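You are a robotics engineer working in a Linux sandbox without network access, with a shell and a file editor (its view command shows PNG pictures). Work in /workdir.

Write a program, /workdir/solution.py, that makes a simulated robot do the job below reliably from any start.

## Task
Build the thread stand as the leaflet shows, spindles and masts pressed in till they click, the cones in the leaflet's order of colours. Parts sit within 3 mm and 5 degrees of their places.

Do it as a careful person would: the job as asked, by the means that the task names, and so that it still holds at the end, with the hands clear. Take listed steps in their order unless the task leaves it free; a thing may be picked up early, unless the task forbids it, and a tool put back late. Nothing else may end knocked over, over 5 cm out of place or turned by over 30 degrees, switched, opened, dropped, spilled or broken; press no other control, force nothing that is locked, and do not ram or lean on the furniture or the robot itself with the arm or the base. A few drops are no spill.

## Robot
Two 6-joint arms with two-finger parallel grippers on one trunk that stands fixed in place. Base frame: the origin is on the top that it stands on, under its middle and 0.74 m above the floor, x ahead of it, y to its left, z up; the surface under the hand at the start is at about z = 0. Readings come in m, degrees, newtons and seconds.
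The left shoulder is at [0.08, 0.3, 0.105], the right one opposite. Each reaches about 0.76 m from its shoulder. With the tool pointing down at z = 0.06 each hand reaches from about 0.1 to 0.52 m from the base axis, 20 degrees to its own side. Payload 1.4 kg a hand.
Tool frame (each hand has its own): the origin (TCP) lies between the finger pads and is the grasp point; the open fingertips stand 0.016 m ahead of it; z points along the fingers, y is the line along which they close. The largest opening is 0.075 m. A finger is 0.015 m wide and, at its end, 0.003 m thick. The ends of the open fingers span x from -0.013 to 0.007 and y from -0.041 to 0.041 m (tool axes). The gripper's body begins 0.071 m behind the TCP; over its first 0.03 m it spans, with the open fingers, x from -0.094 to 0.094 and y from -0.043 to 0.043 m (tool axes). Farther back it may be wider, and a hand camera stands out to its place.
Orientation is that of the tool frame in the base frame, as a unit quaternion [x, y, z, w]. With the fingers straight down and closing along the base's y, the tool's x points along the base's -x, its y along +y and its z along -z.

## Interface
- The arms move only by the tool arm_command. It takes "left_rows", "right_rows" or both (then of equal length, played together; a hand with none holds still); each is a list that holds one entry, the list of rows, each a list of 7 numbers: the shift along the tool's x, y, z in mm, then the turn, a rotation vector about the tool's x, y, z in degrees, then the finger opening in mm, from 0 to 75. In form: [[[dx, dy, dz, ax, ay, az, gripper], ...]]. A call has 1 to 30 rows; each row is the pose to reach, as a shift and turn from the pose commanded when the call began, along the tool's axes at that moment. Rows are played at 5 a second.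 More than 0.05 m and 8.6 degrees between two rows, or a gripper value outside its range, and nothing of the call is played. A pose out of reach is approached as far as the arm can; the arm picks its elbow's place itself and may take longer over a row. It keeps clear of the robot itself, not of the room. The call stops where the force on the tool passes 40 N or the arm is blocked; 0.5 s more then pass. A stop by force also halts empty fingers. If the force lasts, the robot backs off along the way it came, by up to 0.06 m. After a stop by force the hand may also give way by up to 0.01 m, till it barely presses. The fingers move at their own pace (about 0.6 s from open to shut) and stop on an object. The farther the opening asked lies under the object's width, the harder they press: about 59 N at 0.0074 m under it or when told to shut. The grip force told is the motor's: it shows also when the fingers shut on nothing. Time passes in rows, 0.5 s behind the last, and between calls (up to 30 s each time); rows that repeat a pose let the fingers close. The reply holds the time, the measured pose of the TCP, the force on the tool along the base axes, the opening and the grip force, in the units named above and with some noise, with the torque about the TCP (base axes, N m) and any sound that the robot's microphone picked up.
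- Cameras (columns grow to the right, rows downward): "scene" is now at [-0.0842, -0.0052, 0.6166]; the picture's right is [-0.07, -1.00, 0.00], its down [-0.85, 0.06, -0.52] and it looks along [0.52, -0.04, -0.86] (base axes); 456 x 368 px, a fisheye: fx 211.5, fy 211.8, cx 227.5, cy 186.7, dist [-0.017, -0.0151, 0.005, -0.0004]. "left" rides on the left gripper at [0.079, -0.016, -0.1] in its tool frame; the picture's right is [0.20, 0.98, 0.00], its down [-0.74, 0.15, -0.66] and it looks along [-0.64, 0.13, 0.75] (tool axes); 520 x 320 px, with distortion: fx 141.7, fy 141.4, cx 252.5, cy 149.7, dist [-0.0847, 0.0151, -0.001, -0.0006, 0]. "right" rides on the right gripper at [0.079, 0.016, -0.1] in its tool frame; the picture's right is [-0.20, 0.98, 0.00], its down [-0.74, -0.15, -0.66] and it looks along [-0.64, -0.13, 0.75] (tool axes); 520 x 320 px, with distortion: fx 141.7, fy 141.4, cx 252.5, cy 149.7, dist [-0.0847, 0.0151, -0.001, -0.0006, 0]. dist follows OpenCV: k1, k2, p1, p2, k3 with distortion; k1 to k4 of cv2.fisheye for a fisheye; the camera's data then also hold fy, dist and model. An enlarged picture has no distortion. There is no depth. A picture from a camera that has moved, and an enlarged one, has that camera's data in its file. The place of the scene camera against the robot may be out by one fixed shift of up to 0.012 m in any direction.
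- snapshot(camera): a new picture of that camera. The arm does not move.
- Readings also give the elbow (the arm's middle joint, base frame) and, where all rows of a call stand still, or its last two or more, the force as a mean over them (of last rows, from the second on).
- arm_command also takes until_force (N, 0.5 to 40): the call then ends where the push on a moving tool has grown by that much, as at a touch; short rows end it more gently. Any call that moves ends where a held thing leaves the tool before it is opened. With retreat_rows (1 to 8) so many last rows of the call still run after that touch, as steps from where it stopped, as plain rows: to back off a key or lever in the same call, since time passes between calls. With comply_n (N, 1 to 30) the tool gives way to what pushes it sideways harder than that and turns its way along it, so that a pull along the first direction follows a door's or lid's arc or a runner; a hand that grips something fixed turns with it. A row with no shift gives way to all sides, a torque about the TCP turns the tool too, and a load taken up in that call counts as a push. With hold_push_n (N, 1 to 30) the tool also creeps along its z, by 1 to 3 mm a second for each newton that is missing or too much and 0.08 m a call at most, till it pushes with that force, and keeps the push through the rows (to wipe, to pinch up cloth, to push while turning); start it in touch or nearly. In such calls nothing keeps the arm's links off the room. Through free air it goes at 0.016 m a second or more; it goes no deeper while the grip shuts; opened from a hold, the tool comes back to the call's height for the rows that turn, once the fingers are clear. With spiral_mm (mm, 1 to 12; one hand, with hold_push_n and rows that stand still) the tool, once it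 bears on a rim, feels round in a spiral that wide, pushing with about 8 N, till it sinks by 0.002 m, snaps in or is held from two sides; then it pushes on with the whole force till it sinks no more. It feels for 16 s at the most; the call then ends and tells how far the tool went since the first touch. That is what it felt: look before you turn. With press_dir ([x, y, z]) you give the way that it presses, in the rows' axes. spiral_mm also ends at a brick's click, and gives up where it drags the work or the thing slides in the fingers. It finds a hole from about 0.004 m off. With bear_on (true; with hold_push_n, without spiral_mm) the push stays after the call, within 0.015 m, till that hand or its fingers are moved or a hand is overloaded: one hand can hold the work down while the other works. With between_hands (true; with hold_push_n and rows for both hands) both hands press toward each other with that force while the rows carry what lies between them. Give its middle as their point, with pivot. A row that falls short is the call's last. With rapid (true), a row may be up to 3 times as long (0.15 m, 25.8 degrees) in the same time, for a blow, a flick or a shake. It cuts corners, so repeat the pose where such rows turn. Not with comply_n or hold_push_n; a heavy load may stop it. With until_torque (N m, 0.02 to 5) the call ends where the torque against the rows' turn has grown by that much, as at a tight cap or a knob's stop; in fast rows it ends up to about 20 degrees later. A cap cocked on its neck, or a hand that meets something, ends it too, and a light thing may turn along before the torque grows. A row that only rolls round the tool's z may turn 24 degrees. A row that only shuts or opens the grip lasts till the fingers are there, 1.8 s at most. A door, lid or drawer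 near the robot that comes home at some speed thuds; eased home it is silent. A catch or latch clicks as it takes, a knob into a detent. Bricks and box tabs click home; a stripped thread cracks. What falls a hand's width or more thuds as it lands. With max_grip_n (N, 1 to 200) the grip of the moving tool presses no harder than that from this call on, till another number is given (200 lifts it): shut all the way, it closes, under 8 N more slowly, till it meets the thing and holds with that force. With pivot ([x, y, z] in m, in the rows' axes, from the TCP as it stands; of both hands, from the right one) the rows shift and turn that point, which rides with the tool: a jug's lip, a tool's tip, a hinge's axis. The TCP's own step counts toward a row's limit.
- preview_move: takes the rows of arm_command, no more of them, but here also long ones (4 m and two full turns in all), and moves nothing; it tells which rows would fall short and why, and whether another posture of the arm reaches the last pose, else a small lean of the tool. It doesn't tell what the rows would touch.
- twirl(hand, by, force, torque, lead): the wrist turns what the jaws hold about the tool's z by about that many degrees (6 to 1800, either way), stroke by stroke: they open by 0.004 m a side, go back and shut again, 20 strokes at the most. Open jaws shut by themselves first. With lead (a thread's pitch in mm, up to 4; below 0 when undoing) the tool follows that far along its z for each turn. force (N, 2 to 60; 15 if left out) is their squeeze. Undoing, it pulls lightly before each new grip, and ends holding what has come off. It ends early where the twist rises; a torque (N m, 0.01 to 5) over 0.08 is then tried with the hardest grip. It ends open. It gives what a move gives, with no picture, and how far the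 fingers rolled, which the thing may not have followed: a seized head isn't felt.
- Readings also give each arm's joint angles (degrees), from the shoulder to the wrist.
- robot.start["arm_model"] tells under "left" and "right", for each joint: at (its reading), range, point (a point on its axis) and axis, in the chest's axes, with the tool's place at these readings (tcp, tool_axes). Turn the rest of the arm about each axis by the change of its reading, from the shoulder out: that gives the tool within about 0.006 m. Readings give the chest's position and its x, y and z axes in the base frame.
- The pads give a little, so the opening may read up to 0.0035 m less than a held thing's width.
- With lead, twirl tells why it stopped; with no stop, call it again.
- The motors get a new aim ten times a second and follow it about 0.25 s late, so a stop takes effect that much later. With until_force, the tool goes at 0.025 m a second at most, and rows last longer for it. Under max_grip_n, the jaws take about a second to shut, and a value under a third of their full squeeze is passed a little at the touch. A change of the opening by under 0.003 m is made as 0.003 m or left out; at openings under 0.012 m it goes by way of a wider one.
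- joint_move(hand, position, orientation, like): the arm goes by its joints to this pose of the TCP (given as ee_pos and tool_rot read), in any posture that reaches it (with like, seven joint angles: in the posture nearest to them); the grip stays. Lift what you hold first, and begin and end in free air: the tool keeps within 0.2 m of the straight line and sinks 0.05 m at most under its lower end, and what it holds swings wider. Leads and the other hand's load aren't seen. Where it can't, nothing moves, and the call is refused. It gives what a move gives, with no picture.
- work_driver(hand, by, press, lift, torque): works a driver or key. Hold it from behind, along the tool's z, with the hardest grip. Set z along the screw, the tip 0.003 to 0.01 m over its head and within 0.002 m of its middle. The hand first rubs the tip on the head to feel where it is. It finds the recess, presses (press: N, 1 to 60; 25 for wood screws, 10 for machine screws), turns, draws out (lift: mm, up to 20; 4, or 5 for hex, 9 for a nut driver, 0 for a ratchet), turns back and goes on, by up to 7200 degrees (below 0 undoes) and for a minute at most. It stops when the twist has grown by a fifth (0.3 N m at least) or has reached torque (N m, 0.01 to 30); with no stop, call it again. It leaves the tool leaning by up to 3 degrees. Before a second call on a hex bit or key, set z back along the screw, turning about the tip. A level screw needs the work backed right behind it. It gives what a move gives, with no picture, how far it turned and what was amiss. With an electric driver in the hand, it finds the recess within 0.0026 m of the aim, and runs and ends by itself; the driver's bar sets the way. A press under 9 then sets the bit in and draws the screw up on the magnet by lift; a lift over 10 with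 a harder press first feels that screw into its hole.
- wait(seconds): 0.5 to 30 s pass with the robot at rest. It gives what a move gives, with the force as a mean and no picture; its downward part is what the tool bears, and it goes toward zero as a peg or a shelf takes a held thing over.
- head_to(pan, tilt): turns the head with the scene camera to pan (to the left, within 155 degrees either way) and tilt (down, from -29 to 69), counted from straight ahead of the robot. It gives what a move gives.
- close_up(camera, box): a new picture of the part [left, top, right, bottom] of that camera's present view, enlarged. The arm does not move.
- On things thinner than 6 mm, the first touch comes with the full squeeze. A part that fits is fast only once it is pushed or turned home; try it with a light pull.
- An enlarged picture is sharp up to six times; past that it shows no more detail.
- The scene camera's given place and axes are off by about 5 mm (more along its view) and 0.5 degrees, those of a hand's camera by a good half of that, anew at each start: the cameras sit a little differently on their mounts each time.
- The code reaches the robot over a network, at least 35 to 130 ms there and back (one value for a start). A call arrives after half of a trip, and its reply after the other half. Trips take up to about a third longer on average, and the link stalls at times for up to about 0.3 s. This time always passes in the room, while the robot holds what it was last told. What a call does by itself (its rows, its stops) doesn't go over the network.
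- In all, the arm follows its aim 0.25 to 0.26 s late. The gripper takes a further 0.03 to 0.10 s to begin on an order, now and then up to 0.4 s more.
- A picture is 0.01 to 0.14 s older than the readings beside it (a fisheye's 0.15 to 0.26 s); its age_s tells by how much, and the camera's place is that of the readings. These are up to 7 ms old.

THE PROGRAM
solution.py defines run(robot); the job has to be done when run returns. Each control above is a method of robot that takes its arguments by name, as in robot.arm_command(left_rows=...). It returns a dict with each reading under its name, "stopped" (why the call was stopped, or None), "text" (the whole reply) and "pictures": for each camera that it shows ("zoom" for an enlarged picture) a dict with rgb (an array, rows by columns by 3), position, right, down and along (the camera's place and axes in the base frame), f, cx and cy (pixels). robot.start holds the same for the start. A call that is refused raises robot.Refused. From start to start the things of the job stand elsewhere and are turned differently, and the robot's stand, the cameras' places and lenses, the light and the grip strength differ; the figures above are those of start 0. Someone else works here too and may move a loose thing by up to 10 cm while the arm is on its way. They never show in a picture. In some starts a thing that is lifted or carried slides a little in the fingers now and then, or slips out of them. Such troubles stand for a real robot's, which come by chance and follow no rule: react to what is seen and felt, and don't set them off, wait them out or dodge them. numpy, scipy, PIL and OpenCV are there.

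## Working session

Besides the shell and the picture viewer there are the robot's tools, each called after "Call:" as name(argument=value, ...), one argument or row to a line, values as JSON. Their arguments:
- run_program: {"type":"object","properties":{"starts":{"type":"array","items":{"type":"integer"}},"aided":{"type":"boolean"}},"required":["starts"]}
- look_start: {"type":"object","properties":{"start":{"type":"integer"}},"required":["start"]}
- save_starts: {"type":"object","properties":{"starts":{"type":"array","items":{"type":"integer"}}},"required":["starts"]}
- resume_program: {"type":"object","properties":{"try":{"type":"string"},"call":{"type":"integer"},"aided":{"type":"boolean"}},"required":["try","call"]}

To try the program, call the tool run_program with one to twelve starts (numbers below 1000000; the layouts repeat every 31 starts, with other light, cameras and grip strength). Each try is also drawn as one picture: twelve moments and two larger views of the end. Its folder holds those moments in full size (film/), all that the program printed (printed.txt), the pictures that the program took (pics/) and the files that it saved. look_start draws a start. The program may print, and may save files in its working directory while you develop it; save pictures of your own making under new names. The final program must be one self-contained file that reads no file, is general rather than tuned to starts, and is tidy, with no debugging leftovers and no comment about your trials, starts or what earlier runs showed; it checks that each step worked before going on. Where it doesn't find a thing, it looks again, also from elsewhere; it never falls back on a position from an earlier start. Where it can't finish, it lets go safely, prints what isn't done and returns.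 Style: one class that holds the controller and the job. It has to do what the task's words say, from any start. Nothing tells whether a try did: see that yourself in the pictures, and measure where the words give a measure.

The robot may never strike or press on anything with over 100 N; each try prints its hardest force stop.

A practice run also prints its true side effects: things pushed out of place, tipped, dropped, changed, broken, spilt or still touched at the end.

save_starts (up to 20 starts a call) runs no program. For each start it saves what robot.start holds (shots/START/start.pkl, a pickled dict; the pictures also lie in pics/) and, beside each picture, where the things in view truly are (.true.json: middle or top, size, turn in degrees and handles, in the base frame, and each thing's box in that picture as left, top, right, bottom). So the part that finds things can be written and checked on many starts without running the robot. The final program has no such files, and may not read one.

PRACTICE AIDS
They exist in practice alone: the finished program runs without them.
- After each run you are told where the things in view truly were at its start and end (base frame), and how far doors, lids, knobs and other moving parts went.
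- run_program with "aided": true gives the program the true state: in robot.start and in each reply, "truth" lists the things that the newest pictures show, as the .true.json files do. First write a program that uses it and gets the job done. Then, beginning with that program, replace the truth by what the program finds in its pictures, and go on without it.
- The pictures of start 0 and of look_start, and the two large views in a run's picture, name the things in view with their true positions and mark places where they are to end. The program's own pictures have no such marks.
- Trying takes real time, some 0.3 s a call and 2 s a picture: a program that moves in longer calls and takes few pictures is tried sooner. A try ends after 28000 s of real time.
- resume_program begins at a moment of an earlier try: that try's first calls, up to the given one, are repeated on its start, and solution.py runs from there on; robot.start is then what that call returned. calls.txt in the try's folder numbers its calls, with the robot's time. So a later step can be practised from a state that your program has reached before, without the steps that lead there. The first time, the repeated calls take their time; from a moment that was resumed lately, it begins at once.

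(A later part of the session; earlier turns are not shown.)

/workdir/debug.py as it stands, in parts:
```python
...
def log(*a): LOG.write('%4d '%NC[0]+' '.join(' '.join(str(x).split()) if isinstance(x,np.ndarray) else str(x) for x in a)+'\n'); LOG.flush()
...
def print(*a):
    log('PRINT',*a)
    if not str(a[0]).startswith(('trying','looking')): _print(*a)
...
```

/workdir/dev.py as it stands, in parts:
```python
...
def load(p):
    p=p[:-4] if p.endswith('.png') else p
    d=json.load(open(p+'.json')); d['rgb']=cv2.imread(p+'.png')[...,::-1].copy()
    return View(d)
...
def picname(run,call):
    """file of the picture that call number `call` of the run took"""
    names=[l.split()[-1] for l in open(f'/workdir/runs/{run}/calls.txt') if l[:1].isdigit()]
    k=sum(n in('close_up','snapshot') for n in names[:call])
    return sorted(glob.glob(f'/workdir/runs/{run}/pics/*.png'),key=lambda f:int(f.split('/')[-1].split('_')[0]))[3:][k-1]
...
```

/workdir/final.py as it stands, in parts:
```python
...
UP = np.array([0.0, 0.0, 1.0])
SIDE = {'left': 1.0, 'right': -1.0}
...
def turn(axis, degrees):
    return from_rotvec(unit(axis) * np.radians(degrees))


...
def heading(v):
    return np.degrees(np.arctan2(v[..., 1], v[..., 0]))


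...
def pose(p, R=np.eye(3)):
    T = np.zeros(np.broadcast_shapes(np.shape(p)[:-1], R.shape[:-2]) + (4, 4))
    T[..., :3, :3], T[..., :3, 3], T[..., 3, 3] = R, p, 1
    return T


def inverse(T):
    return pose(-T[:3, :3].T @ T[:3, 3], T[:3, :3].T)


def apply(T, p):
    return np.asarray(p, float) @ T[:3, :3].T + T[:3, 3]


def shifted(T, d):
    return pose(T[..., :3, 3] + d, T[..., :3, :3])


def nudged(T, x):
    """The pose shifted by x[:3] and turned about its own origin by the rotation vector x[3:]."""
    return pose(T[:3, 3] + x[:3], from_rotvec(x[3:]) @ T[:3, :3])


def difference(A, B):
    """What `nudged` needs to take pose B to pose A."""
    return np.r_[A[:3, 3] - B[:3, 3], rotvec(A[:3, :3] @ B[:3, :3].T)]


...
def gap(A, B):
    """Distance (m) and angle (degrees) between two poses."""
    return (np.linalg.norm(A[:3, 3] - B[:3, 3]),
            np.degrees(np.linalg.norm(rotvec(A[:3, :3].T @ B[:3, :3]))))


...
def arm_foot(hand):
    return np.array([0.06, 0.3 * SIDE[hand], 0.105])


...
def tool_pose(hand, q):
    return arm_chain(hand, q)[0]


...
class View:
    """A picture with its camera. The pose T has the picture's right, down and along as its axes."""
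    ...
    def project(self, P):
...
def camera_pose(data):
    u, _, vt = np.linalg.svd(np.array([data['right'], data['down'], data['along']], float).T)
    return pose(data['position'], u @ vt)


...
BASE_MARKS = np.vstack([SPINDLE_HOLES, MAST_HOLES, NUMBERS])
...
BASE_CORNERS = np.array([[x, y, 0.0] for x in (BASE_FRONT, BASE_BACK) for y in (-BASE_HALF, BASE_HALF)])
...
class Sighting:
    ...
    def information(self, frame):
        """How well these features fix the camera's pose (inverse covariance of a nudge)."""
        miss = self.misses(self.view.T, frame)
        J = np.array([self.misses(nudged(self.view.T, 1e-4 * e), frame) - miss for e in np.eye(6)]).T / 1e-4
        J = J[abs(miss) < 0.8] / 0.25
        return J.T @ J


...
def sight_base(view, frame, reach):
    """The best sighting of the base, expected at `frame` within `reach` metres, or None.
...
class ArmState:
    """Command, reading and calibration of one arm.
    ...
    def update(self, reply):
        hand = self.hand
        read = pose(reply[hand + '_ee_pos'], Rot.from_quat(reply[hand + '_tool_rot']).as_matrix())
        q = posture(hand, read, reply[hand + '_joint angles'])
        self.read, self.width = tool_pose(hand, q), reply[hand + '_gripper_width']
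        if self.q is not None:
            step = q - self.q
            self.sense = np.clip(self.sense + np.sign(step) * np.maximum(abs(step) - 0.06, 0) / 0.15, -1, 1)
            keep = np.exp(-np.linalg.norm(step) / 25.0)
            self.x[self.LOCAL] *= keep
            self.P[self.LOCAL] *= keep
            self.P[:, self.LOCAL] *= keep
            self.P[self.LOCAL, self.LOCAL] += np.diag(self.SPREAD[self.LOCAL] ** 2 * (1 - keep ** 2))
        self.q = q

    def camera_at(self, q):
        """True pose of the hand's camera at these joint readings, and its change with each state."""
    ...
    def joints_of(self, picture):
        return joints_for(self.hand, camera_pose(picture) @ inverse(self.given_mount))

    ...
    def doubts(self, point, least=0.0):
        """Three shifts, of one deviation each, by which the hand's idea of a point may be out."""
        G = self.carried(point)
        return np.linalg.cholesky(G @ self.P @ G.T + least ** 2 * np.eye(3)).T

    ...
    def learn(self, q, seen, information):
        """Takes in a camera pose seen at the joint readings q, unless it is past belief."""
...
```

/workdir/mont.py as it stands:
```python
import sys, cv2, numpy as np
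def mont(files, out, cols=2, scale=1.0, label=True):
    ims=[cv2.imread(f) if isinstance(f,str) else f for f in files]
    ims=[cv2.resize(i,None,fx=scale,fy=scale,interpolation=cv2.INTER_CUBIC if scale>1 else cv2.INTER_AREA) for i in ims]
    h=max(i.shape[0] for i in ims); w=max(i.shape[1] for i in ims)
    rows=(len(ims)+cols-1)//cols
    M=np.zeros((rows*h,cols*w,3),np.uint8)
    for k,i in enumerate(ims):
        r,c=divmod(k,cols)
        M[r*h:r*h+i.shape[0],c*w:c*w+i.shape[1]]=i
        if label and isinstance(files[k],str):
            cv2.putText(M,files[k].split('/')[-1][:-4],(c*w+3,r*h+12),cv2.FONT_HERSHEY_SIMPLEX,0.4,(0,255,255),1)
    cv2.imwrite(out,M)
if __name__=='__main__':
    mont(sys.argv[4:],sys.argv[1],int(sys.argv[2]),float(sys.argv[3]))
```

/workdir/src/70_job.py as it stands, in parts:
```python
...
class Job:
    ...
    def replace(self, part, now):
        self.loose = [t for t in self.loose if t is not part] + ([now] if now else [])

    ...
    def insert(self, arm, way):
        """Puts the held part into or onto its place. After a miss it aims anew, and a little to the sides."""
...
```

```bash
cd /workdir && grep -E "left|reg|PRINT|===" runs/027_start217/log.txt | awk '$1+0>=365 && $1+0<=700' | cut -c1-150 | grep -vE "travel right|hover right" | head -120
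```

```text
 370   hover left ([0.09, 0.2, 0.21], -70, 25)
 372   travel left p[455. 99. 240.] hd -55 tilt 37 err [-3.4 4.5 -3.2] 0.1s
 373   reg True [-2.3 0. -7.8] 0
 377   travel left p[ 8. 667. 289.] hd 98 tilt 33 err [1.8 2.4 2.4] 0.1s
 377 ===  holder black -> holder 1 4s cost 3.7 right [ 490. -101. 31.] lean 5 grip 20/33 | take 0.1 p[ 486. -105. 38.] hd 41 tilt 23 open 49 | put 3.3
 380   reg True [ 0.3 1.3 -0.7] 0
 390   reg True [-0. -0.9 0.7] 0
 394   reg True [-0.1 -0.2 0. ] 0
 402   reg True [-0. -0.4 -0.6] 0
 415 ===  holder black -> holder 2 4s cost 3.8 right [479. -28. 31.] lean 2 grip 20/33 | take 0.2 p[476. -33. 39.] hd 55 tilt 21 open 49 | put 3.4 p[3
 418   reg True [ 0.5 -0.9 0.7] 0
 427   reg True [ 0.3 -0. 0.4] 0
 431   reg True [-0. -0. -0.] 0
 438   reg True [-0.4 -0.1 -0.5] 0
 450 ===  holder black -> holder 3 4s cost 3.7 right [ 461. -211. 31.] lean 5 grip 15/33 | take 0.1 p[ 457. -213. 39.] hd 27 tilt 18 open 49 | put 3.5
 453   reg True [ 0.1 0.1 -0.2] 0
 462   reg True [-0.1 0.6 0.3] 0
 466   reg True [ 0. -0. -0.1] 0
 474   reg True [ 0.4 -0.1 -0.4] 0
 481   reg True [-0.2 -0.2 -0.1] 0
 493 ===  holder black -> holder 4 4s cost 5.5 right [476. 67. 29.] lean 3 grip 30/40 | take 0.5 p[473. 61. 44.] hd 66 tilt 32 open 47 | put 3.5 p[ 36
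 496   reg True [-0.1 -0.1 -0.3] 0
 507   reg True [-0.3 0.1 -0. ] 0
 511   reg True [-0.1 0.1 -0. ] 0
 518   reg True [ 0.3 -0.4 -0. ] 0
 523   reg True [-0.3 0.2 -0. ] 0
 535 ===  holder black -> holder 5 3s cost 8.9 left [ 170. -201. 26.] lean 10 grip 55/44 | take 1.5 p[ 171. -193. 45.] hd -113 tilt 50 open 45 | put 4
 537   travel left p[ 171. -193. 115.] hd -113 tilt 50 err [1.1 1.5 0.8] 0.2s
 538   reg False [0. 0. 0.] 0
 544 PRINT trying again: the fingers did not close on the holder
 548   travel left p[ 8. 667. 289.] hd 98 tilt 33 err [ 0.1 0.3 -1.7] 0.2s
 552 ===  holder black -> a free place 17s cost 8.6 right [ 168. -199. 26.] lean 10 grip 15/34 | take 0.2 p[ 167. -199. 35.] hd -178 tilt 5 open 49 | 
 554   reg True [ 0.9 -0.6 0.5] 0
 558   reg True [ 0.5 -0.2 -0.1] 0
 567   reg True [0.6 1.2 1.2] 0
 578 ===  holder black -> holder 5 1s cost 4.0 right [145. -62. 26.] lean 0 grip 10/34 | take 0.0 p[143. -65. 34.] hd 68 tilt 10 open 49 | put 4.0 p[ 
 581   reg True [-0.7 -0.8 1.4] 0
 591   reg True [ 0.4 0.2 -0.3] 0
 595   reg True [ 0. -0. -0.] 0
 607   reg True [ 0. -0.2 -0.2] 0
 619 ===  cone red -> cone 1 0s cost 1.3 left [198. 81. 54.] lean 0 grip 25/65 | take 0.0 p[196. 85. 72.] hd -59 tilt 25 open 61 | put 0.7 p[363. 20. 
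 619   hover left (array([-0.1,  0.1,  0.2]), np.float64(-28.211384684496593), 25)
 621   travel left p[285. -0. 230.] hd -28 tilt 25 err [ 0.4 1.8 -1. ] 0.1s
 622   reg True [ 0.6 1.6 -2.1] 0
 622   hover left (array([0. , 0.1, 0.2]), np.float64(-49.04115227773156), 35)
 623   travel left p[364. -51. 270.] hd -49 tilt 45 err [-2.3 -1.7 0.1] 0.0s
 624   reg True [-0.1 -1.9 1.9] 0
 624   hover left (array([ 0. , -0. ,  0.2]), np.float64(-29.777750528321413), 40)
 625   travel left p[ 364. -131. 230.] hd -34 tilt 49 err [2.8 2.1 2.3] 0.0s
 626   reg True [-0.8 -0.3 -1. ] 0
 626   hover left (array([0.1, 0.1, 0.2]), np.float64(-60.31353152972907), 25)
 627   travel left p[415. -1. 230.] hd -55 tilt 35 err [ 0.1 -3.6 -12.7] 0.0s
 628   reg False [0. 0. 0.] 0
 628   hover left (array([0. , 0.3, 0.2]), np.float64(-83.23746552403225), 15)
 629   travel left p[365. 199. 250.] hd -47 tilt 30 err [ -0.5 -0.6 -13.8] 0.0s
 630   reg True [ -4.8 1.6 -12.7] 0
 632   travel left p[ 8. 667. 289.] hd 98 tilt 33 err [ 0.8 1.9 -0.4] 0.1s
 634   travel left p[180. 112. 140.] hd -59 tilt 25 err [-0.3 0.1 -1. ] 0.1s
 635   reg False [0. 0. 0.] 0
 637 PRINT trying again: a cone is not where it was
 639   travel left p[ 8. 667. 289.] hd 98 tilt 33 err [3.6 2.2 3. ] 0.1s
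 650   reg False [0. 0. 0.] 0
 653   reg True [ 0.2 0.3 -0. ] 0
 656 ===  cone yellow -> cone 2 2s cost 1.8 left [348. 232. 54.] lean 0 grip 30/65 | take 0.0 p[344. 234. 71.] hd -21 tilt 30 open 61 | put 0.8 p[363.
 657   travel left p[309. 247. 136.] hd -21 tilt 30 err [-0.5 2.3 -2.5] 0.1s
 658   reg True [-5.5 -3.5 1.7] 0
 660 PRINT trying again: a cone is not where it was
 661   travel left p[ 8. 667. 289.] hd 98 tilt 33 err [3.1 0.4 0.9] 0.1s
 679   reg True [ 0.1 -0.1 0.1] 0
 682   reg True [-0.1 0.1 -0.3] 0
 686 ===  cone blue -> cone 3 2s cost 1.6 right [202. 213. 53.] lean 0 grip 30/65 | take 0.0 p[201. 208. 71.] hd 80 tilt 30 open 61 | put 0.6 p[ 362. 
 689   reg True [-0.1 -0.1 -0. ] 0
 698   reg True [ 0.5 -1.6 -0.2] 0
```

```bash
cd /workdir && cat src/30_base.py; ls runs/027_start217/pics | sed -n 1,70p | tr '\n' ' '; cat replay.py | head -60
```

```text
# ---------------------------------------------------------------- the stand's base
# Its frame: origin at the middle hole on the top face, x away from the numbers, y toward number 1.

MAT_Z, BASE_Z = 0.006, 0.030
BASE_FRONT, BASE_BACK, BASE_HALF, PITCH = -0.063, 0.047, 0.170, 0.058
SPINDLE_HOLES = np.array([[0.0, PITCH * k, 0.0] for k in (2, 1, 0, -1, -2)])
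MAST_HOLES = np.array([[0.0, 0.155, 0.0], [0.0, -0.155, 0.0]])
NUMBERS = np.array([[-0.0417, 0.1158, 0], [-0.0412, 0.0580, 0], [-0.0410, -0.0006, 0],
                    [-0.0407, -0.0585, 0], [-0.0405, -0.1160, 0]])
BASE_MARKS = np.vstack([SPINDLE_HOLES, MAST_HOLES, NUMBERS])
IS_NUMBER = np.arange(12) >= 7
BASE_CORNERS = np.array([[x, y, 0.0] for x in (BASE_FRONT, BASE_BACK) for y in (-BASE_HALF, BASE_HALF)])


def grid(xs, ys, z=0.0):
    return np.stack(np.broadcast_arrays(np.asarray(xs)[:, None], np.asarray(ys)[None, :], z), -1).astype(float)


BASE_TOP = grid(np.linspace(BASE_FRONT, BASE_BACK, 6), np.linspace(-BASE_HALF, BASE_HALF, 18)).reshape(-1, 3)


def disc(radius):
    n = 2 * max(1, int(round(radius))) + 1
    return cv2.getStructuringElement(cv2.MORPH_ELLIPSE, (n, n))


def pale_ratio(rgb):
    return (rgb[..., 2] + 2.0) / (rgb[..., 0] + 2.0)


def dark_marks(view, frame, reach, step):
    """Holes and numbers on a pale face in the plane of `frame`: rows of x, y, is it a number."""
    xs = np.arange(BASE_FRONT - reach, BASE_BACK + reach, step)
    ys = np.arange(-BASE_HALF - reach, BASE_HALF + reach, step)
    P = apply(frame, grid(xs, ys))
    rgb, shown = view.sample(P), view.shows(P)
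    grey = cv2.GaussianBlur(rgb[..., :2].mean(-1), (0, 0), 0.0004 / step)
    size = int(0.015 / step) | 1
    ground = cv2.morphologyEx(grey, cv2.MORPH_CLOSE, np.ones((size, size), np.uint8))
    dark = 1 - grey / (ground + 1)
    count, labels, stats, _ = cv2.connectedComponentsWithStats((dark > 0.2).astype(np.uint8))
    marks, pad = [], int(0.004 / step)
    for k in range(1, count):
        c, r, w, h, area = stats[k]
        if not 0.004 < min(w, h) * step or max(w, h) * step > 0.032 or min(r, c) < pad:
            continue
        box = np.s_[r - pad:r + h + pad, c - pad:c + w + pad]
        body = (labels[box] == k).astype(np.uint8)
        core = cv2.dilate(body, disc(0.0015 / step)) > 0
        rim = (cv2.dilate(body, disc(0.003 / step)) > 0) & ~core
        if not shown[box][rim].all():
            continue
        low, level = np.percentile(grey[box][rim], [3, 50])
        if level < 60 or low < 0.8 * level or not 0.66 < np.median(pale_ratio(rgb[box][rim])) < 1.15:
            continue
        number = max(w, h) * step > 0.0145
        depth = 1 - grey[box] / level
        if depth[core].max() < 0.25:
            continue
        weight = np.clip(depth - 0.07, 0, 1.0 if number else 0.25) * core
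        i, j = ndimage.center_of_mass(weight)
        marks.append([xs[r - pad] + i * step, ys[c - pad] + j * step, number])
    return np.array(marks, float).reshape(-1, 3)


def match_marks(marks, reach):
    """Pairs (mark, model mark) under the likeliest shift, turn and scale of the pattern."""
    seen, model = marks[:, 0] + 1j * marks[:, 1], BASE_MARKS[:, 0] + 1j * BASE_MARKS[:, 1]
    alike = (marks[:, 2:] > 0) == IS_NUMBER
    i, j = np.nonzero(alike & (abs(seen[:, None] - model) < reach))
    if len(i) == 0:
        return []
    a, b = np.triu_indices(len(i), 1)
    apart = abs(model[j[a]] - model[j[b]]) > 0.05
    a, b = a[apart], b[apart]
    scale = (seen[i[a]] - seen[i[b]]) / (model[j[a]] - model[j[b]])
    a, scale = np.r_[a, np.arange(len(i))], np.r_[scale, np.ones(len(i))]
    near = abs(scale - 1) < min(0.04 + 3 * reach, 0.3)
    a, scale = a[near], scale[near]
    guess = seen[i[a], None] + scale[:, None] * (model - model[j[a], None])
    miss = np.where(alike, abs(seen[:, None] - guess[:, None, :]), 1.0)
    slack = min(0.002 + reach / 8, 0.007)
    score = np.clip(1 - (miss.min(1) / slack) ** 2 / 2, 0, 1).sum(1) - 0.8 * abs(guess - model).mean(1) / reach
    miss = miss[np.argmax(score)]
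    return [(miss[:, m].argmin(), m) for m in range(len(model)) if miss[:, m].min() < 1.4 * slack]


def base_edges(view, frame, reach):
    """Points on the outline of the pale top: model points, their outward normals, where they are seen."""
    eye = apply(inverse(frame), view.eye)
    along, across = np.arange(-0.162, 0.163, 0.012), np.arange(-0.055, 0.04, 0.01)
    sides = [(grid([BASE_FRONT], along)[0], [-1, 0, 0], 0)]
    if eye[0] < BASE_BACK:
        sides.append((grid([BASE_BACK], along)[0], [1, 0, 0], 2))
    sides += [(grid(across, [s * BASE_HALF])[:, 0], [0, s, 0], 2) for s in (1, -1) if s * eye[1] < BASE_HALF]
    found = []
    for points, normal, channel in sides:
        normal = np.array(normal, float)
        strip = np.linspace(-0.004, 0.004, 9)[:, None, None] * np.cross(UP, normal)
        for p in points:
            uv = view.project(apply(frame, np.array([p, p + 0.001 * normal, p + 0.001 * np.cross(UP, normal)])))
            tangent = unit(uv[2] - uv[0])
            pixel = 0.001 / max(abs((uv[1] - uv[0]) @ [-tangent[1], tangent[0]]), 1e-3)
            if pixel > 0.004:
                continue
            half = int(min(reach / pixel, 12) * 2) + 7
            offsets = np.arange(-half, half + 1) * pixel / 2
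            P = apply(frame, p + strip + offsets[:, None] * normal)
            if not view.shows(P).all():
                continue
            rgb = view.sample(P).mean(0)
            level = rgb[:, channel]
            k = 6 + int(np.argmax(level[4:-8] - level[8:-4]))
            inside, outside = level[k - 6:k - 3].mean(), level[k + 4:k + 7].mean()
            if outside > 0.85 * inside or inside < 50 or not 0.66 < pale_ratio(rgb[k - 5]) < 1.15:
                continue
            share = np.clip((level[k - 4:k + 5] - outside) / (inside - outside), 0, 1).sum()
            found.append((p, normal, p + normal * (offsets[k - 4] + (share - 0.5) * pixel / 2)))
    return found


class Sighting:
    """Features of the base seen in one picture; `view` holds the camera pose that fits them."""

    def __init__(self, view, frame, pairs, marks, edges):
        self.view, self.marks, self.inliers = view, len(pairs), 0
        self.model = np.array([BASE_MARKS[m] for _, m in pairs] * 2 + [e[0] for e in edges]).reshape(-1, 3)
        seen = [[*marks[i, :2], 0] for i, _ in pairs] * 2 + [e[2] for e in edges]
        self.uv = view.project(apply(frame, np.array(seen).reshape(-1, 3)))
        normals = [[1.0, 0.0]] * len(pairs) + [[0.0, 1.0]] * len(pairs)
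        for p, normal, _ in edges:
            a, b = view.project(apply(frame, np.array([p, p + 0.001 * np.cross(UP, normal)])))
            normals.append(unit([a[1] - b[1], b[0] - a[0]]) * 0.6)
        self.normals = np.array(normals).reshape(-1, 2)

    def misses(self, camera, frame):
        """Pixels between the features and where this camera pose puts them."""
        self.view.T, kept = camera, self.view.T
        miss = ((self.view.project(apply(frame, self.model)) - self.uv) * self.normals).sum(1)
        self.view.T = kept
        return miss

    def information(self, frame):
        """How well these features fix the camera's pose (inverse covariance of a nudge)."""
        miss = self.misses(self.view.T, frame)
        J = np.array([self.misses(nudged(self.view.T, 1e-4 * e), frame) - miss for e in np.eye(6)]).T / 1e-4
        J = J[abs(miss) < 0.8] / 0.25
        return J.T @ J


def home_in(view, frame, reach):
    """Registers the picture on the base's marks, then also on its edges. None if too little of them is seen."""
    start, sighting = view.T, None
    spread = np.array([reach / 2] * 3 + [reach * 2.5] * 3)
    for _ in range(2 if reach < 0.012 else 3):
        marks = dark_marks(view, frame, reach + 0.006, 0.001 if reach > 0.012 else 0.0005)
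        pairs = match_marks(marks, reach)
        edges = base_edges(view, frame, reach) if reach < 0.012 else []
        if len(pairs) < 4 and len(pairs) + len(edges) < 8:
            return None
        sighting = Sighting(view, frame, pairs, marks, edges)
        now = difference(view.T, start)
        for scale in (3.0, 0.4):
            now = least_squares(lambda x: np.r_[sighting.misses(nudged(start, x), frame), 0.3 * x / spread],
                                now, x_scale=0.01, loss='cauchy', f_scale=scale, max_nfev=25).x
        sighting.view = view = view.moved(nudged(start, now))
        reach = 0.003 if reach < 0.012 else 0.008
    miss = abs(sighting.misses(view.T, frame))
    sighting.inliers = int((miss < 0.8).sum())
    return sighting if sighting.inliers >= max(8, 0.5 * len(miss)) else None


def sight_base(view, frame, reach):
    """The best sighting of the base, expected at `frame` within `reach` metres, or None.
    The marks repeat from hole to hole, so a find from afar has to beat those one hole to each side."""
    sighting = home_in(view, frame, reach)
    if sighting is None or reach < 0.02:
        return sighting
    beside = [home_in(view.moved(shifted(sighting.view.T, s * PITCH * frame[:3, 1])), frame, 0.015) for s in (1, -1)]
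    return max(filter(None, [sighting] + beside), key=lambda s: s.inliers)
000_left.json 000_left.png 000_right.json 000_right.png 000_scene.json 000_scene.png 004_zoom.json 004_zoom.png 009_zoom.json 009_zoom.png 013_scene.json 013_scene.png 014_zoom.json 014_zoom.png 015_zoom.json 015_zoom.png 016_zoom.json 016_zoom.png 017_zoom.json 017_zoom.png 018_zoom.json 018_zoom.png 019_zoom.json 019_zoom.png 020_zoom.json 020_zoom.png 021_zoom.json 021_zoom.png 022_zoom.json 022_zoom.png 023_zoom.json 023_zoom.png 024_zoom.json 024_zoom.png 025_zoom.json 025_zoom.png 027_zoom.json 027_zoom.png 028_zoom.json 028_zoom.png 029_zoom.json 029_zoom.png 030_zoom.json 030_zoom.png 031_zoom.json 031_zoom.png 032_zoom.json 032_zoom.png 033_zoom.json 033_zoom.png 034_zoom.json 034_zoom.png 035_zoom.json 035_zoom.png 036_zoom.json 036_zoom.png 037_zoom.json 037_zoom.png 040_zoom.json 040_zoom.png 042_zoom.json 042_zoom.png 044_zoom.json 044_zoom.png 047_zoom.json 047_zoom.png 049_zoom.json 049_zoom.png 055_zoom.json 055_zoom.png """replays the arms' filters on a run's pictures: replay.py run adjust(0/1) [last call]"""
from dev import *
np.set_printoptions(precision=1,suppress=True,linewidth=200)
run=sys.argv[1]; ADJ=int(sys.argv[2]); LAST=int(sys.argv[3]) if len(sys.argv)>3 else 900; V=len(sys.argv)>4
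D=pickle.load(open(f'runs/{run}/dyn.pkl','rb'))
st=pickle.load(open('shots/0/start.pkl','rb')); arms={}
for h in SIDE:
    a=arms[h]=ArmState(h,st); a.lens=load(f'runs/{run}/pics/000_{h}.png').data
k=0; base=None; hand=None; held=None; done=set(); out={'reg':[],'look':[],'gauge':[]}
for l in open(f'runs/{run}/log.txt'):
    w=l.replace('[',' ').replace(']',' ').split()
    if len(w)<3 or not w[0].isdigit(): continue
    n=int(w[0])
    if n>LAST: break
    while k<len(D) and D[k][0]<=n:
        _,hand,c,q,sense,held,*_=D[k]; a=arms[hand]; T=tool_pose(hand,q); k+=1
        a.update({hand+'_ee_pos':T[:3,3],hand+'_tool_rot':Rot.from_matrix(T[:3,:3]).as_quat(),hand+'_gripper_width':0.03,hand+'_force':[0,0,0]}); a.sense=sense
    if w[1]=='mount': a=arms[w[2]]; a.given_mount=inverse(a.read)@camera_pose(load(picname(run,n)).data); a.mount=shifted(a.given_mount,np.array(w[3:6],float)/1000)
    if w[1]=='base': base=pose(np.array(w[2:5],float)/1000,turn(UP,float(w[5])))
    if w[1]=='track' and w[2]!='FAILED': base=nudged(base,np.array([float(w[2]),float(w[3]),0,0,0,float(w[4])])/1000)
    a=arms.get(hand)
    if w[1]=='reg' and n not in done:
        p=load(picname(run,n))
        if gap(p.T,a.read@a.given_mount)[0]>0.003: continue
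        done.add(n); view=View(p.data,a.camera_at(a.q)[0]); reach=min(0.05,2.5*np.linalg.norm(a.doubts(base[:3,3]))+0.004)
        s=sight_base(view,base,reach)
        if s is None and 0.012<=reach<0.025: s=sight_base(view,base,0.011)
        t=a.tool; ok=s and a.learn(a.joints_of(view.data),s.view.T,s.information(base))
        out['reg'].append((bool(s),bool(ok),a.surprise if s else 0,np.linalg.norm((a.tool-t)[:3,3])*1000))
        if V and s and (a.surprise>20 or n<60): print(n,hand,'reg',ok,'marks',s.marks,'in',s.inliers,'sur %.0f'%a.surprise,(a.tool-t)[:3,3]*1000,'reach %.0f'%(reach*1000))
    if w[1]=='fit' and w[-1] and 'nv 2' in l and n not in done:
        done.add(n); (th,f),spread,others,views=fitfile(run,n)[0]
        cam=a.camera_at(a.q)[0]; M=cam@inverse(views[0].T); views[0].T=cam
        for c in views[0].cover: c.T=M@c.T
        if held:
            th=th.at(M@th.T); L=views[1].doubts=a.doubts(th.centre)*ADJ
        else: L=views[0].doubts=a.doubts(th.centre,0.0012)*ADJ
        g=fit(th,views,spread,others); z=np.linalg.norm(np.linalg.solve(L.T,g.drift)) if ADJ else 0
        if ADJ and g.match>0.35: a.adjust(g.centre,g.drift) if held else a.adjust(g.centre,-g.drift,0.0012)
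        out['gauge' if held else 'look'].append((g.match,f.match,z,np.linalg.norm(g.drift)*1000))
        if V and (not held or np.linalg.norm(g.drift)>0.001): print(n,hand,'held' if held else 'look',th.kind,'m %.2f (%.2f)'%(g.match,f.match),'sd',np.linalg.norm(L,axis=0)*1000,'drift',g.drift*1000,'z %.1f'%z,'d',(g.centre-th.centre)*1000)
R=np.array(out['reg'],float); print(run,'reg n',len(R),'seen',R[:,0].sum(),'ok',R[:,1].sum(),'surprise 50/90/max',np.percentile(R[R[:,0]>0,2],[50,90,100]),'corr',np.percentile(R[8:][R[8:,1]>0,3],[50,90,100]))
for k in('look','gauge'):
    A=np.array(out[k]); print('  ',k,len(A),'match %.3f (old %.3f) min %.2f'%(A[:,0].mean(),A[:,1].mean(),A[:,0].min()),'z',np.percentile(A[:,2],[50,90,100]),'drift',np.percentile(A[:,3],[50,90,100]))
```

```bash
cd /workdir && cat dev.py | head -60; cat > t73.py <<'E'
from dev import *
np.set_printoptions(precision=1,suppress=True,linewidth=200)
run='027_start217'
D=pickle.load(open(f'runs/{run}/dyn.pkl','rb'))
st=pickle.load(open('shots/0/start.pkl','rb')); arms={}
for h in SIDE:
    a=arms[h]=ArmState(h,st); a.lens=load(f'runs/{run}/pics/000_{h}.png').data
k=0; base=None; hand=None; done=set(); ims=[]
for l in open(f'runs/{run}/log.txt'):
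    w=l.replace('[',' ').replace(']',' ').split()
    if len(w)<3 or not w[0].isdigit(): continue
    n=int(w[0])
    if n>660: break
    while k<len(D) and D[k][0]<=n:
        _,hand,c,q,sense,held,*_=D[k]; a=arms[hand]; T=tool_pose(hand,q); k+=1
        a.update({hand+'_ee_pos':T[:3,3],hand+'_tool_rot':Rot.from_matrix(T[:3,:3]).as_quat(),hand+'_gripper_width':0.03,hand+'_joint angles':np.insert(q*[-SIDE[hand],1,1,1,SIDE[hand],-SIDE[hand]]+[0,0,0,0,90,0],2,0)}); a.sense=sense
    if w[1]=='mount': a=arms[w[2]]; a.given_mount=inverse(a.read)@camera_pose(load(picname(run,n)).data); a.mount=shifted(a.given_mount,np.array(w[3:6],float)/1000)
    if w[1]=='base': base=pose(np.array(w[2:5],float)/1000,turn(UP,float(w[5])))
    a=arms.get(hand)
    if w[1]=='reg' and n not in done and hand=='left':
        p=load(picname(run,n))
        done.add(n); view=View(p.data,a.camera_at(a.q)[0]); reach=min(0.05,2.5*np.linalg.norm(a.doubts(base[:3,3]))+0.004)
        s=sight_base(view,base,reach)
        if s is None and 0.012<=reach<0.025: s=sight_base(view,base,0.011)
        t=a.tool; ok=s and a.learn(a.joints_of(view.data),s.view.T,s.information(base))
        print(n,'q',a.q,'reach %.0f'%(reach*1000),ok,s and (s.marks,s.inliers,len(s.model)),(a.tool-t)[:3,3]*1000, s and difference(s.view.T,view.T)*[1000,1000,1000,57.3,57.3,57.3], 'vs read', s and difference(s.view.T,p.T)*[1000,1000,1000,57.3,57.3,57.3])
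        im=view.rgb.copy()
        for v,col in ((view,(255,0,0)),(s and s.view,(0,255,0))):
            if v:
                for u in v.project(apply(base,np.vstack([BASE_MARKS,BASE_CORNERS]))): cv2.circle(im,tuple(int(x) for x in u),4,col,1)
        cv2.putText(im,str(n),(5,20),0,0.7,(255,255,0),2)
        c=np.zeros((330,520,3),np.uint8); c[:im.shape[0],:im.shape[1]]=im[:330,:520]; ims.append(c)
ims=ims[:6]
cv2.imwrite('view/b217.png',np.vstack([np.hstack(ims[i:i+2]) for i in (0,2,4)])[...,::-1])
E
python3 t73.py
```

```text
import glob,json,pickle,sys,os
for f in sorted(glob.glob('/workdir/src/[1-6]*.py')): exec(compile(open(f).read(),f,'exec'))
from mont import mont
np.set_printoptions(precision=4,suppress=True,linewidth=200)
def load(p):
    p=p[:-4] if p.endswith('.png') else p
    d=json.load(open(p+'.json')); d['rgb']=cv2.imread(p+'.png')[...,::-1].copy()
    return View(d)
def save(name,im,scale=1):
    im=np.clip(im,0,255).astype(np.uint8)
    if im.ndim==3: im=im[...,::-1]
    if scale!=1: im=cv2.resize(im,None,fx=scale,fy=scale,interpolation=cv2.INTER_CUBIC)
    cv2.imwrite('/workdir/view/'+name+'.png',im)
def last(k=1): return sorted(glob.glob('/workdir/runs/*'))[-k]
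def survey_log(s,run='008'):
    d=pickle.load(open(f'/workdir/runs/{run}_start{s}/log.pkl','rb'))
    t=[t for t in d['truth'] if t['name']=='stand base'][0]
    base=pose([*t['centre'][:2],0.03],turn(UP,t['yaw']+90))@pose([0.0095,0,0])
    g=sight_base(View(d['base']),base,0.04)
    return d,base,g.view.T
def draw(view,thing,im,k=1,col=(255,0,255)):
    for s in thing.solids:
        uv=(view.project(apply(thing.T,s.corners))+0.5)*k-0.5
        cv2.polylines(im,[np.round(cv2.convexHull(uv.astype(np.float32))*16).astype(np.int32)],True,col,1,cv2.LINE_AA,4)
def crop(view,things,k=4,pad=10,size=None,lines=True):
    im=cv2.resize(view.rgb,None,fx=k,fy=k,interpolation=cv2.INTER_CUBIC)
    if lines:
        for t in things: draw(view,t,im,k)
    uv=view.project(things[0].outline); lo=np.maximum((uv.min(0)-pad)*k,0).astype(int); hi=((uv.max(0)+pad)*k).astype(int)
    return im[lo[1]:hi[1],lo[0]:hi[0],::-1].copy()
def picname(run,call):
    """file of the picture that call number `call` of the run took"""
    names=[l.split()[-1] for l in open(f'/workdir/runs/{run}/calls.txt') if l[:1].isdigit()]
    k=sum(n in('close_up','snapshot') for n in names[:call])
    return sorted(glob.glob(f'/workdir/runs/{run}/pics/*.png'),key=lambda f:int(f.split('/')[-1].split('_')[0]))[3:][k-1]
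def pics(run,calls,cols=2,scale=1.0): mont([picname(run,c) for c in calls],'/workdir/view/m.png',cols,scale)
def unpack(p):
    d,jpg,T,white,cover=p; d=dict(d); d['rgb']=cv2.imdecode(jpg,1); v=View(d,T,white)
    class S:
        def __init__(s,c): s.corners=c
    v.cover=[Thing('robot',T,[S(c) for c in cs]) for T,cs in cover]; return v
def fitfile(run,call):
    f=sorted(glob.glob(f'/workdir/runs/{run}/dbg/{call:04d}_*.pkl'))
    out=[]
    for p in f:
        th,spread,others,views=pickle.load(open(p,'rb')); mk=lambda L:[Thing(k,T,colour=c) for k,c,T in L if k in SHAPES]
        out.append((mk(th),spread,mk(others),[unpack(v) for v in views]))
    return out
def regcases(run,which='False'):
    L=open(f'/workdir/runs/{run}/log.txt').read().split('\n'); base=None
    for l in L:
        w=l.replace('[',' ').replace(']',' ').split()
        if len(w)>1 and w[1]=='base': base=pose(np.array(w[2:5],float)/1000,turn(UP,float(w[5])))
        if len(w)>2 and w[1]=='track' and w[2]!='FAILED': base=nudged(base,np.array([float(w[2]),float(w[3]),0,0,0,float(w[4])])/1000)
        if len(w)>2 and w[1]=='reg' and w[2]==which:
            n=int(w[0]); F=fitfile(run,n+2)
            if F and len(F[0][3])==2:
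                v=F[0][3][0]; p=load(picname(run,n))
                if np.allclose(p.data['position'],v.data['position'],atol=3e-4): yield n,View(p.data,v.T,v.white),base,F[0][0][0]
47 q [-54.8  16.2  62.1  79.3  10.8 -24.9] reach 50 True (12, 100, 100) [-20.2 -12.7   4.3] [-23.6  -8.7  -4.3  -4.7  -2.6   0.1] vs read [-22.3  -7.9  -3.6  -4.9  -2.6   0.1]
49 q [-46.4  26.5  46.   68.   -0.7   2.6] reach 21 True (4, 44, 44) [ 0.9  1.2 -0.1] [ 0.4  0.8 -0.4  0.4 -0.2 -0. ] vs read [-21.7  -7.1   0.1  -4.2  -3.2  -0.3]
51 q [-55.5  36.5  42.5  59.4  16.9 -20.2] reach 14 True (3, 32, 32) [ 1.2  1.2 -4.2] [ 0.6  1.1 -4.7  0.6  0.   0. ] vs read [-21.7  -7.7   0.3  -4.6  -2.6  -0.3]
53 q [-37.1  42.3  24.6  85.4  -9.3  21.3] reach 14 True (7, 57, 58) [1.4 0.9 9.5] [-1.3  1.3  4.6 -1.2 -1.5  0.2] vs read [-19.7  -4.5   2.   -5.2  -5.6  -0. ]
55 q [-18.    3.   77.3  80.7 -12.6  65.2] reach 20 True (0, 9, 12) [ 6.9 -4.   5.3] [ 1.9 -0.1  3.5  0.2 -2.5 -1.2] vs read [-12.6  -0.4   0.5  -2.8  -7.5  -1. ]
322 q [-27.3  35.5  62.6  67.1  -4.5  22.8] reach 13 False (0, 20, 25) [0. 0. 0.] [27.9 10.1 67.2  6.8  0.4 -3.1] vs read [16.2  6.8 66.   3.1 -4.9 -3.2]
373 q [-23.2  29.2  46.3  78.  -18.1  44.1] reach 12 False (0, 36, 51) [0. 0. 0.] [ -6.    0.  -39.3  -3.3   1.5   0.1] vs read [-17.4  -3.7 -36.2  -6.9  -4.5  -0.2]
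538 q [-67.7  27.1  80.6  33.4 -32.5  44.6] reach 20 None None [0. 0. 0.] None vs read None
622 q [-51.7  22.3  54.1  86.4  10.6 -21.5] reach 10 True (7, 77, 80) [ 0.3  1.2 -3.5] [ 0.1  1.4 -2.5  0.3  0.7 -0. ] vs read [-20.8  -7.3  -5.8  -4.9  -2.8   0.4]
624 q [-46.9  27.1  44.6  68.2  -0.8   2. ] reach 9 True (1, 33, 33) [-0.1  0.3 -0.7] [-0.7 -0.5 -0.   0.1  0.3  0.2] vs read [-21.5  -6.3  -0.6  -4.4  -3.1  -0.4]
626 q [-55.7  36.4  41.8  59.7  16.9 -20.3] reach 9 True (1, 23, 23) [0.7 0.1 0.2] [ 0.7 -0.2 -1.2  0.  -0.  -0. ] vs read [-20.7  -6.5   1.   -4.7  -2.3  -0.4]
628 q [-37.5  45.2  22.6  87.6  -9.1  21. ] reach 10 True (0, 12, 12) [ 3.9 -0.3  0.3] [ 2.4 -0.  -0.4 -0.  -0.9 -0.1] vs read [-15.1  -4.1   0.3  -4.9  -6.1  -0.3]
630 q [-18.2   3.4  75.9  79.4 -12.8  64.4] reach 13 None None [0. 0. 0.] None vs read None
635 q [-51.7 -19.1 111.3  62.   -2.7   7.7] reach 15 True (0, 26, 29) [-2.4 -1.   3. ] [-4.5  0.1  0.3 -1.5 -0.9 -0. ] vs read [-21.3  -4.2  -9.9  -4.7  -3.3   0.2]
658 q [ -9.5 -14.2 109.7  53.9  -4.5   9.8] reach 16 True (1, 11, 15) [2.2 0.5 1.4] [ 1.2 -0.5  0.4 -0.4 -0.   0.4] vs read [-10.3  -2.   -6.5  -2.2  -6.    0.3]
```

View /workdir/view/b217.png

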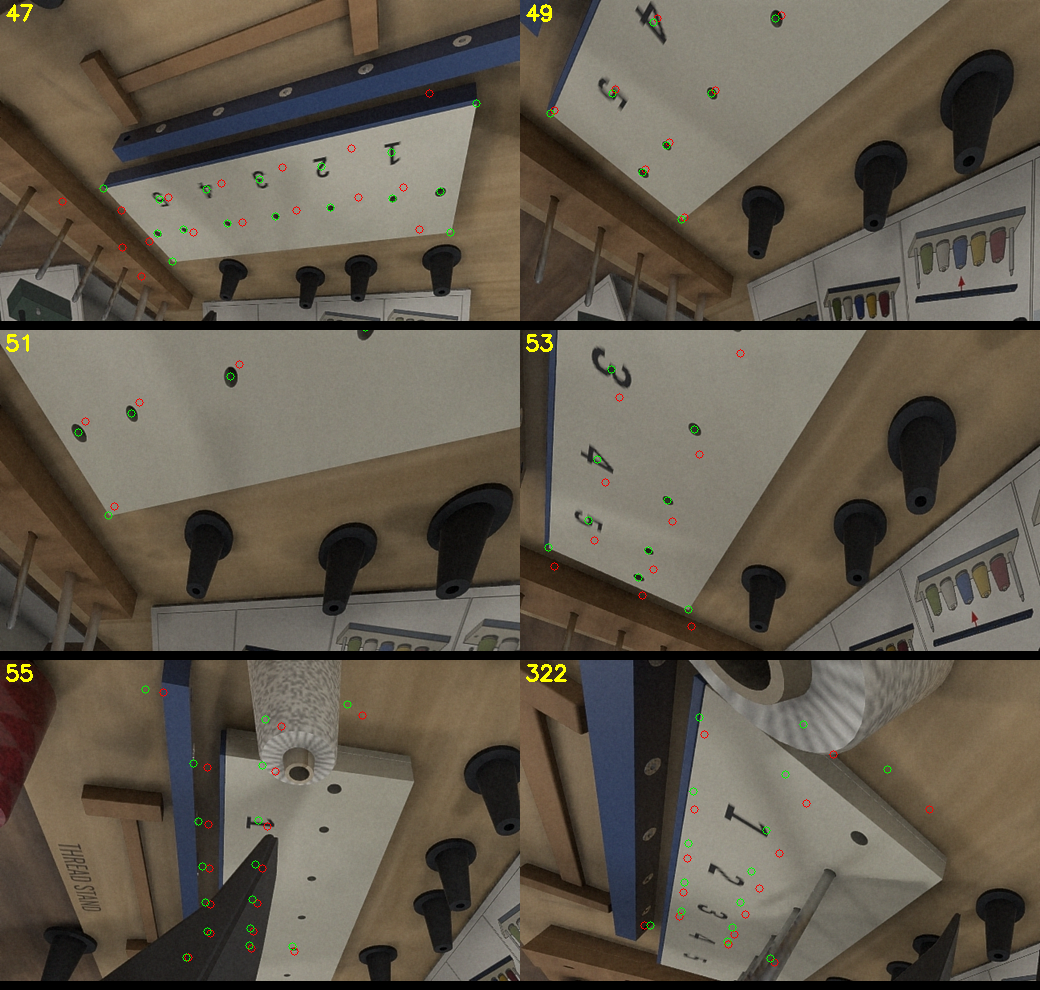

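```bash
cd /workdir && cat > t74.py <<'E'
from dev import *
np.set_printoptions(precision=1,suppress=True,linewidth=200)
run=sys.argv[1]; H=sys.argv[2]
D=pickle.load(open(f'runs/{run}/dyn.pkl','rb'))
st=pickle.load(open('shots/0/start.pkl','rb')); arms={}
for h in SIDE:
    a=arms[h]=ArmState(h,st); a.lens=load(f'runs/{run}/pics/000_{h}.png').data
k=0; base=None; hand=None; done=set(); ims=[]; first=None; OUT=[]
for l in open(f'runs/{run}/log.txt'):
    w=l.replace('[',' ').replace(']',' ').split()
    if len(w)<3 or not w[0].isdigit(): continue
    n=int(w[0])
    while k<len(D) and D[k][0]<=n:
        _,hand,c,q,sense,held,*_=D[k]; a=arms[hand]; T=tool_pose(hand,q); k+=1
        a.update({hand+'_ee_pos':T[:3,3],hand+'_tool_rot':Rot.from_matrix(T[:3,:3]).as_quat(),hand+'_gripper_width':0.03,hand+'_joint angles':np.insert(q*[-SIDE[hand],1,1,1,SIDE[hand],-SIDE[hand]]+[0,0,0,0,90,0],2,0)}); a.sense=sense
    if w[1]=='mount': a=arms[w[2]]; a.given_mount=inverse(a.read)@camera_pose(load(picname(run,n)).data); a.mount=shifted(a.given_mount,np.array(w[3:6],float)/1000)
    if w[1]=='base': base=pose(np.array(w[2:5],float)/1000,turn(UP,float(w[5])))
    if w[1]=='track' and w[2]!='FAILED': base=nudged(base,np.array([float(w[2]),float(w[3]),0,0,0,float(w[4])])/1000)
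    a=arms.get(hand)
    if w[1]=='reg' and n not in done and hand==H:
        p=load(picname(run,n))
        if gap(p.T,a.read@a.given_mount)[0]>0.003: continue
        done.add(n); view=View(p.data,a.camera_at(a.q)[0])
        S=[s for s in (sight_base(view,base,r) for r in (0.05,0.03,0.011)) if s]
        s=max(S,key=lambda s:(s.marks,s.inliers)) if S else None
        if s and first is None: first=a.learn(a.joints_of(view.data),s.view.T,s.information(base))
        if s and s.marks>=3:
            d=difference(s.view.T,view.T); R=turn(UP,heading(a.read[:3,3]-arm_foot(hand)))
            print(n,'q',a.q,'sense',a.sense,(s.marks,s.inliers,len(s.model)),'radial/side/up',d[:3]@R*1000,'roll/pitch/yaw',np.degrees(d[3:]@R))
            OUT.append((n,a.joints_of(view.data),a.sense.copy(),s.view.T,s.information(base),s.marks))
pickle.dump((arms[H].given_mount,base,OUT),open(f'view/sight_{run}_{H}.pkl','wb'))
E
python3 t74.py 027_start217 left
```

```text
47 q [-54.8  16.2  62.1  79.3  10.8 -24.9] sense [-1.  1.  1.  1.  1. -1.] (12, 100, 100) radial/side/up [ -7.3 -24.1  -4.3] roll/pitch/yaw [-0.8 -5.3  0.1]
49 q [-46.4  26.5  46.   68.   -0.7   2.6] sense [ 1.  1. -1. -1. -1.  1.] (4, 44, 44) radial/side/up [-0.3  0.9 -0.4] roll/pitch/yaw [ 0.4  0.1 -0. ]
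51 q [-55.5  36.5  42.5  59.4  16.9 -20.2] sense [-1.  1. -1. -1.  1. -1.] (3, 32, 32) radial/side/up [-0.5  2.3 -5.2] roll/pitch/yaw [ 0.5  0.7 -0. ]
53 q [-37.1  42.3  24.6  85.4  -9.3  21.3] sense [ 1.  1. -1.  1. -1.  1.] (7, 57, 58) radial/side/up [-1.5  2.1  2.4] roll/pitch/yaw [ 0.2 -2.1  0.1]
55 q [-18.    3.   77.3  80.7 -12.6  65.2] sense [ 1. -1.  1. -1. -1.  1.] (7, 48, 49) radial/side/up [-11.2   3.1 -17.8] roll/pitch/yaw [0.1 4.4 0.1]
373 q [-23.2  29.2  46.3  78.  -18.1  44.1] sense [-1. -1.  1. -1. -1.  1.] (5, 66, 67) radial/side/up [ 2.4  7.6 -6.4] roll/pitch/yaw [-0.6  2.2  0.1]
622 q [-51.7  22.3  54.1  86.4  10.6 -21.5] sense [-1.  1.  1.  1.  1. -1.] (7, 77, 80) radial/side/up [-0.3  0.2 -1.3] roll/pitch/yaw [-0.2  0.1  0.2]
630 q [-18.2   3.4  75.9  79.4 -12.8  64.4] sense [ 1. -1.  1. -1. -1.  1.] (6, 51, 52) radial/side/up [ -9.    2.9 -13.4] roll/pitch/yaw [0.2 3.3 0. ]
635 q [-51.7 -19.1 111.3  62.   -2.7   7.7] sense [-1. -1.  1. -1. -1.  1.] (5, 48, 50) radial/side/up [-3.9 -3.3  4. ] roll/pitch/yaw [-0.4 -0.9 -0.2]
850 q [-52.1  23.6  51.   87.4  11.3 -21.5] sense [-1.  1.  1.  1.  1. -1.] (5, 66, 66) radial/side/up [ 0.2 -1.2 -0.8] roll/pitch/yaw [-0.2  0.2 -0. ]
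858 q [-17.8   3.7  73.7  79.6 -12.8  64.7] sense [ 1. -1.  1. -1. -1.  1.] (6, 55, 57) radial/side/up [-6.2  2.5 -3.5] roll/pitch/yaw [ 0.1  0.7 -0. ]
906 q [-11.8 -14.  112.9  53.5  -2.9   6.4] sense [-1. -1.  1. -1. -1.  1.] (4, 22, 22) radial/side/up [-3.6  7.1  4. ] roll/pitch/yaw [-0.1 -1.4 -0.3]
960 q [ -9.1 -13.  113.   54.7  -8.9  18. ] sense [-1. -1.  1. -1. -1.  1.] (5, 49, 50) radial/side/up [-3.2  7.1  3.8] roll/pitch/yaw [-0.  -1.4 -0.3]
969 q [-44.1  38.   36.8  82.3 -11.8  23.8] sense [-1.  1. -1.  1. -1.  1.] (4, 40, 42) radial/side/up [-0.4  1.6 -3.7] roll/pitch/yaw [-0.1  0.6  0.2]
975 q [-44.3  45.6  25.2  87.3 -16.   32.7] sense [-1.  1. -1.  1. -1.  1.] (3, 34, 34) radial/side/up [-1.1  2.4 -0.6] roll/pitch/yaw [-0.2 -1.2  0.3]
986 q [-44.7  39.1  38.2  78.7 -15.5  33.1] sense [-1.  1. -1.  1. -1.  1.] (3, 34, 34) radial/side/up [-2.1  1.9 -4.6] roll/pitch/yaw [-0.1  0.4  0.3]
1085 q [-62.1   4.   73.4  83.5  -7.7  16.2] sense [-1.  1. -1.  1. -1.  1.] (5, 53, 53) radial/side/up [ 2.1 -6.   1.8] roll/pitch/yaw [-0.2 -0.2  0.5]
```

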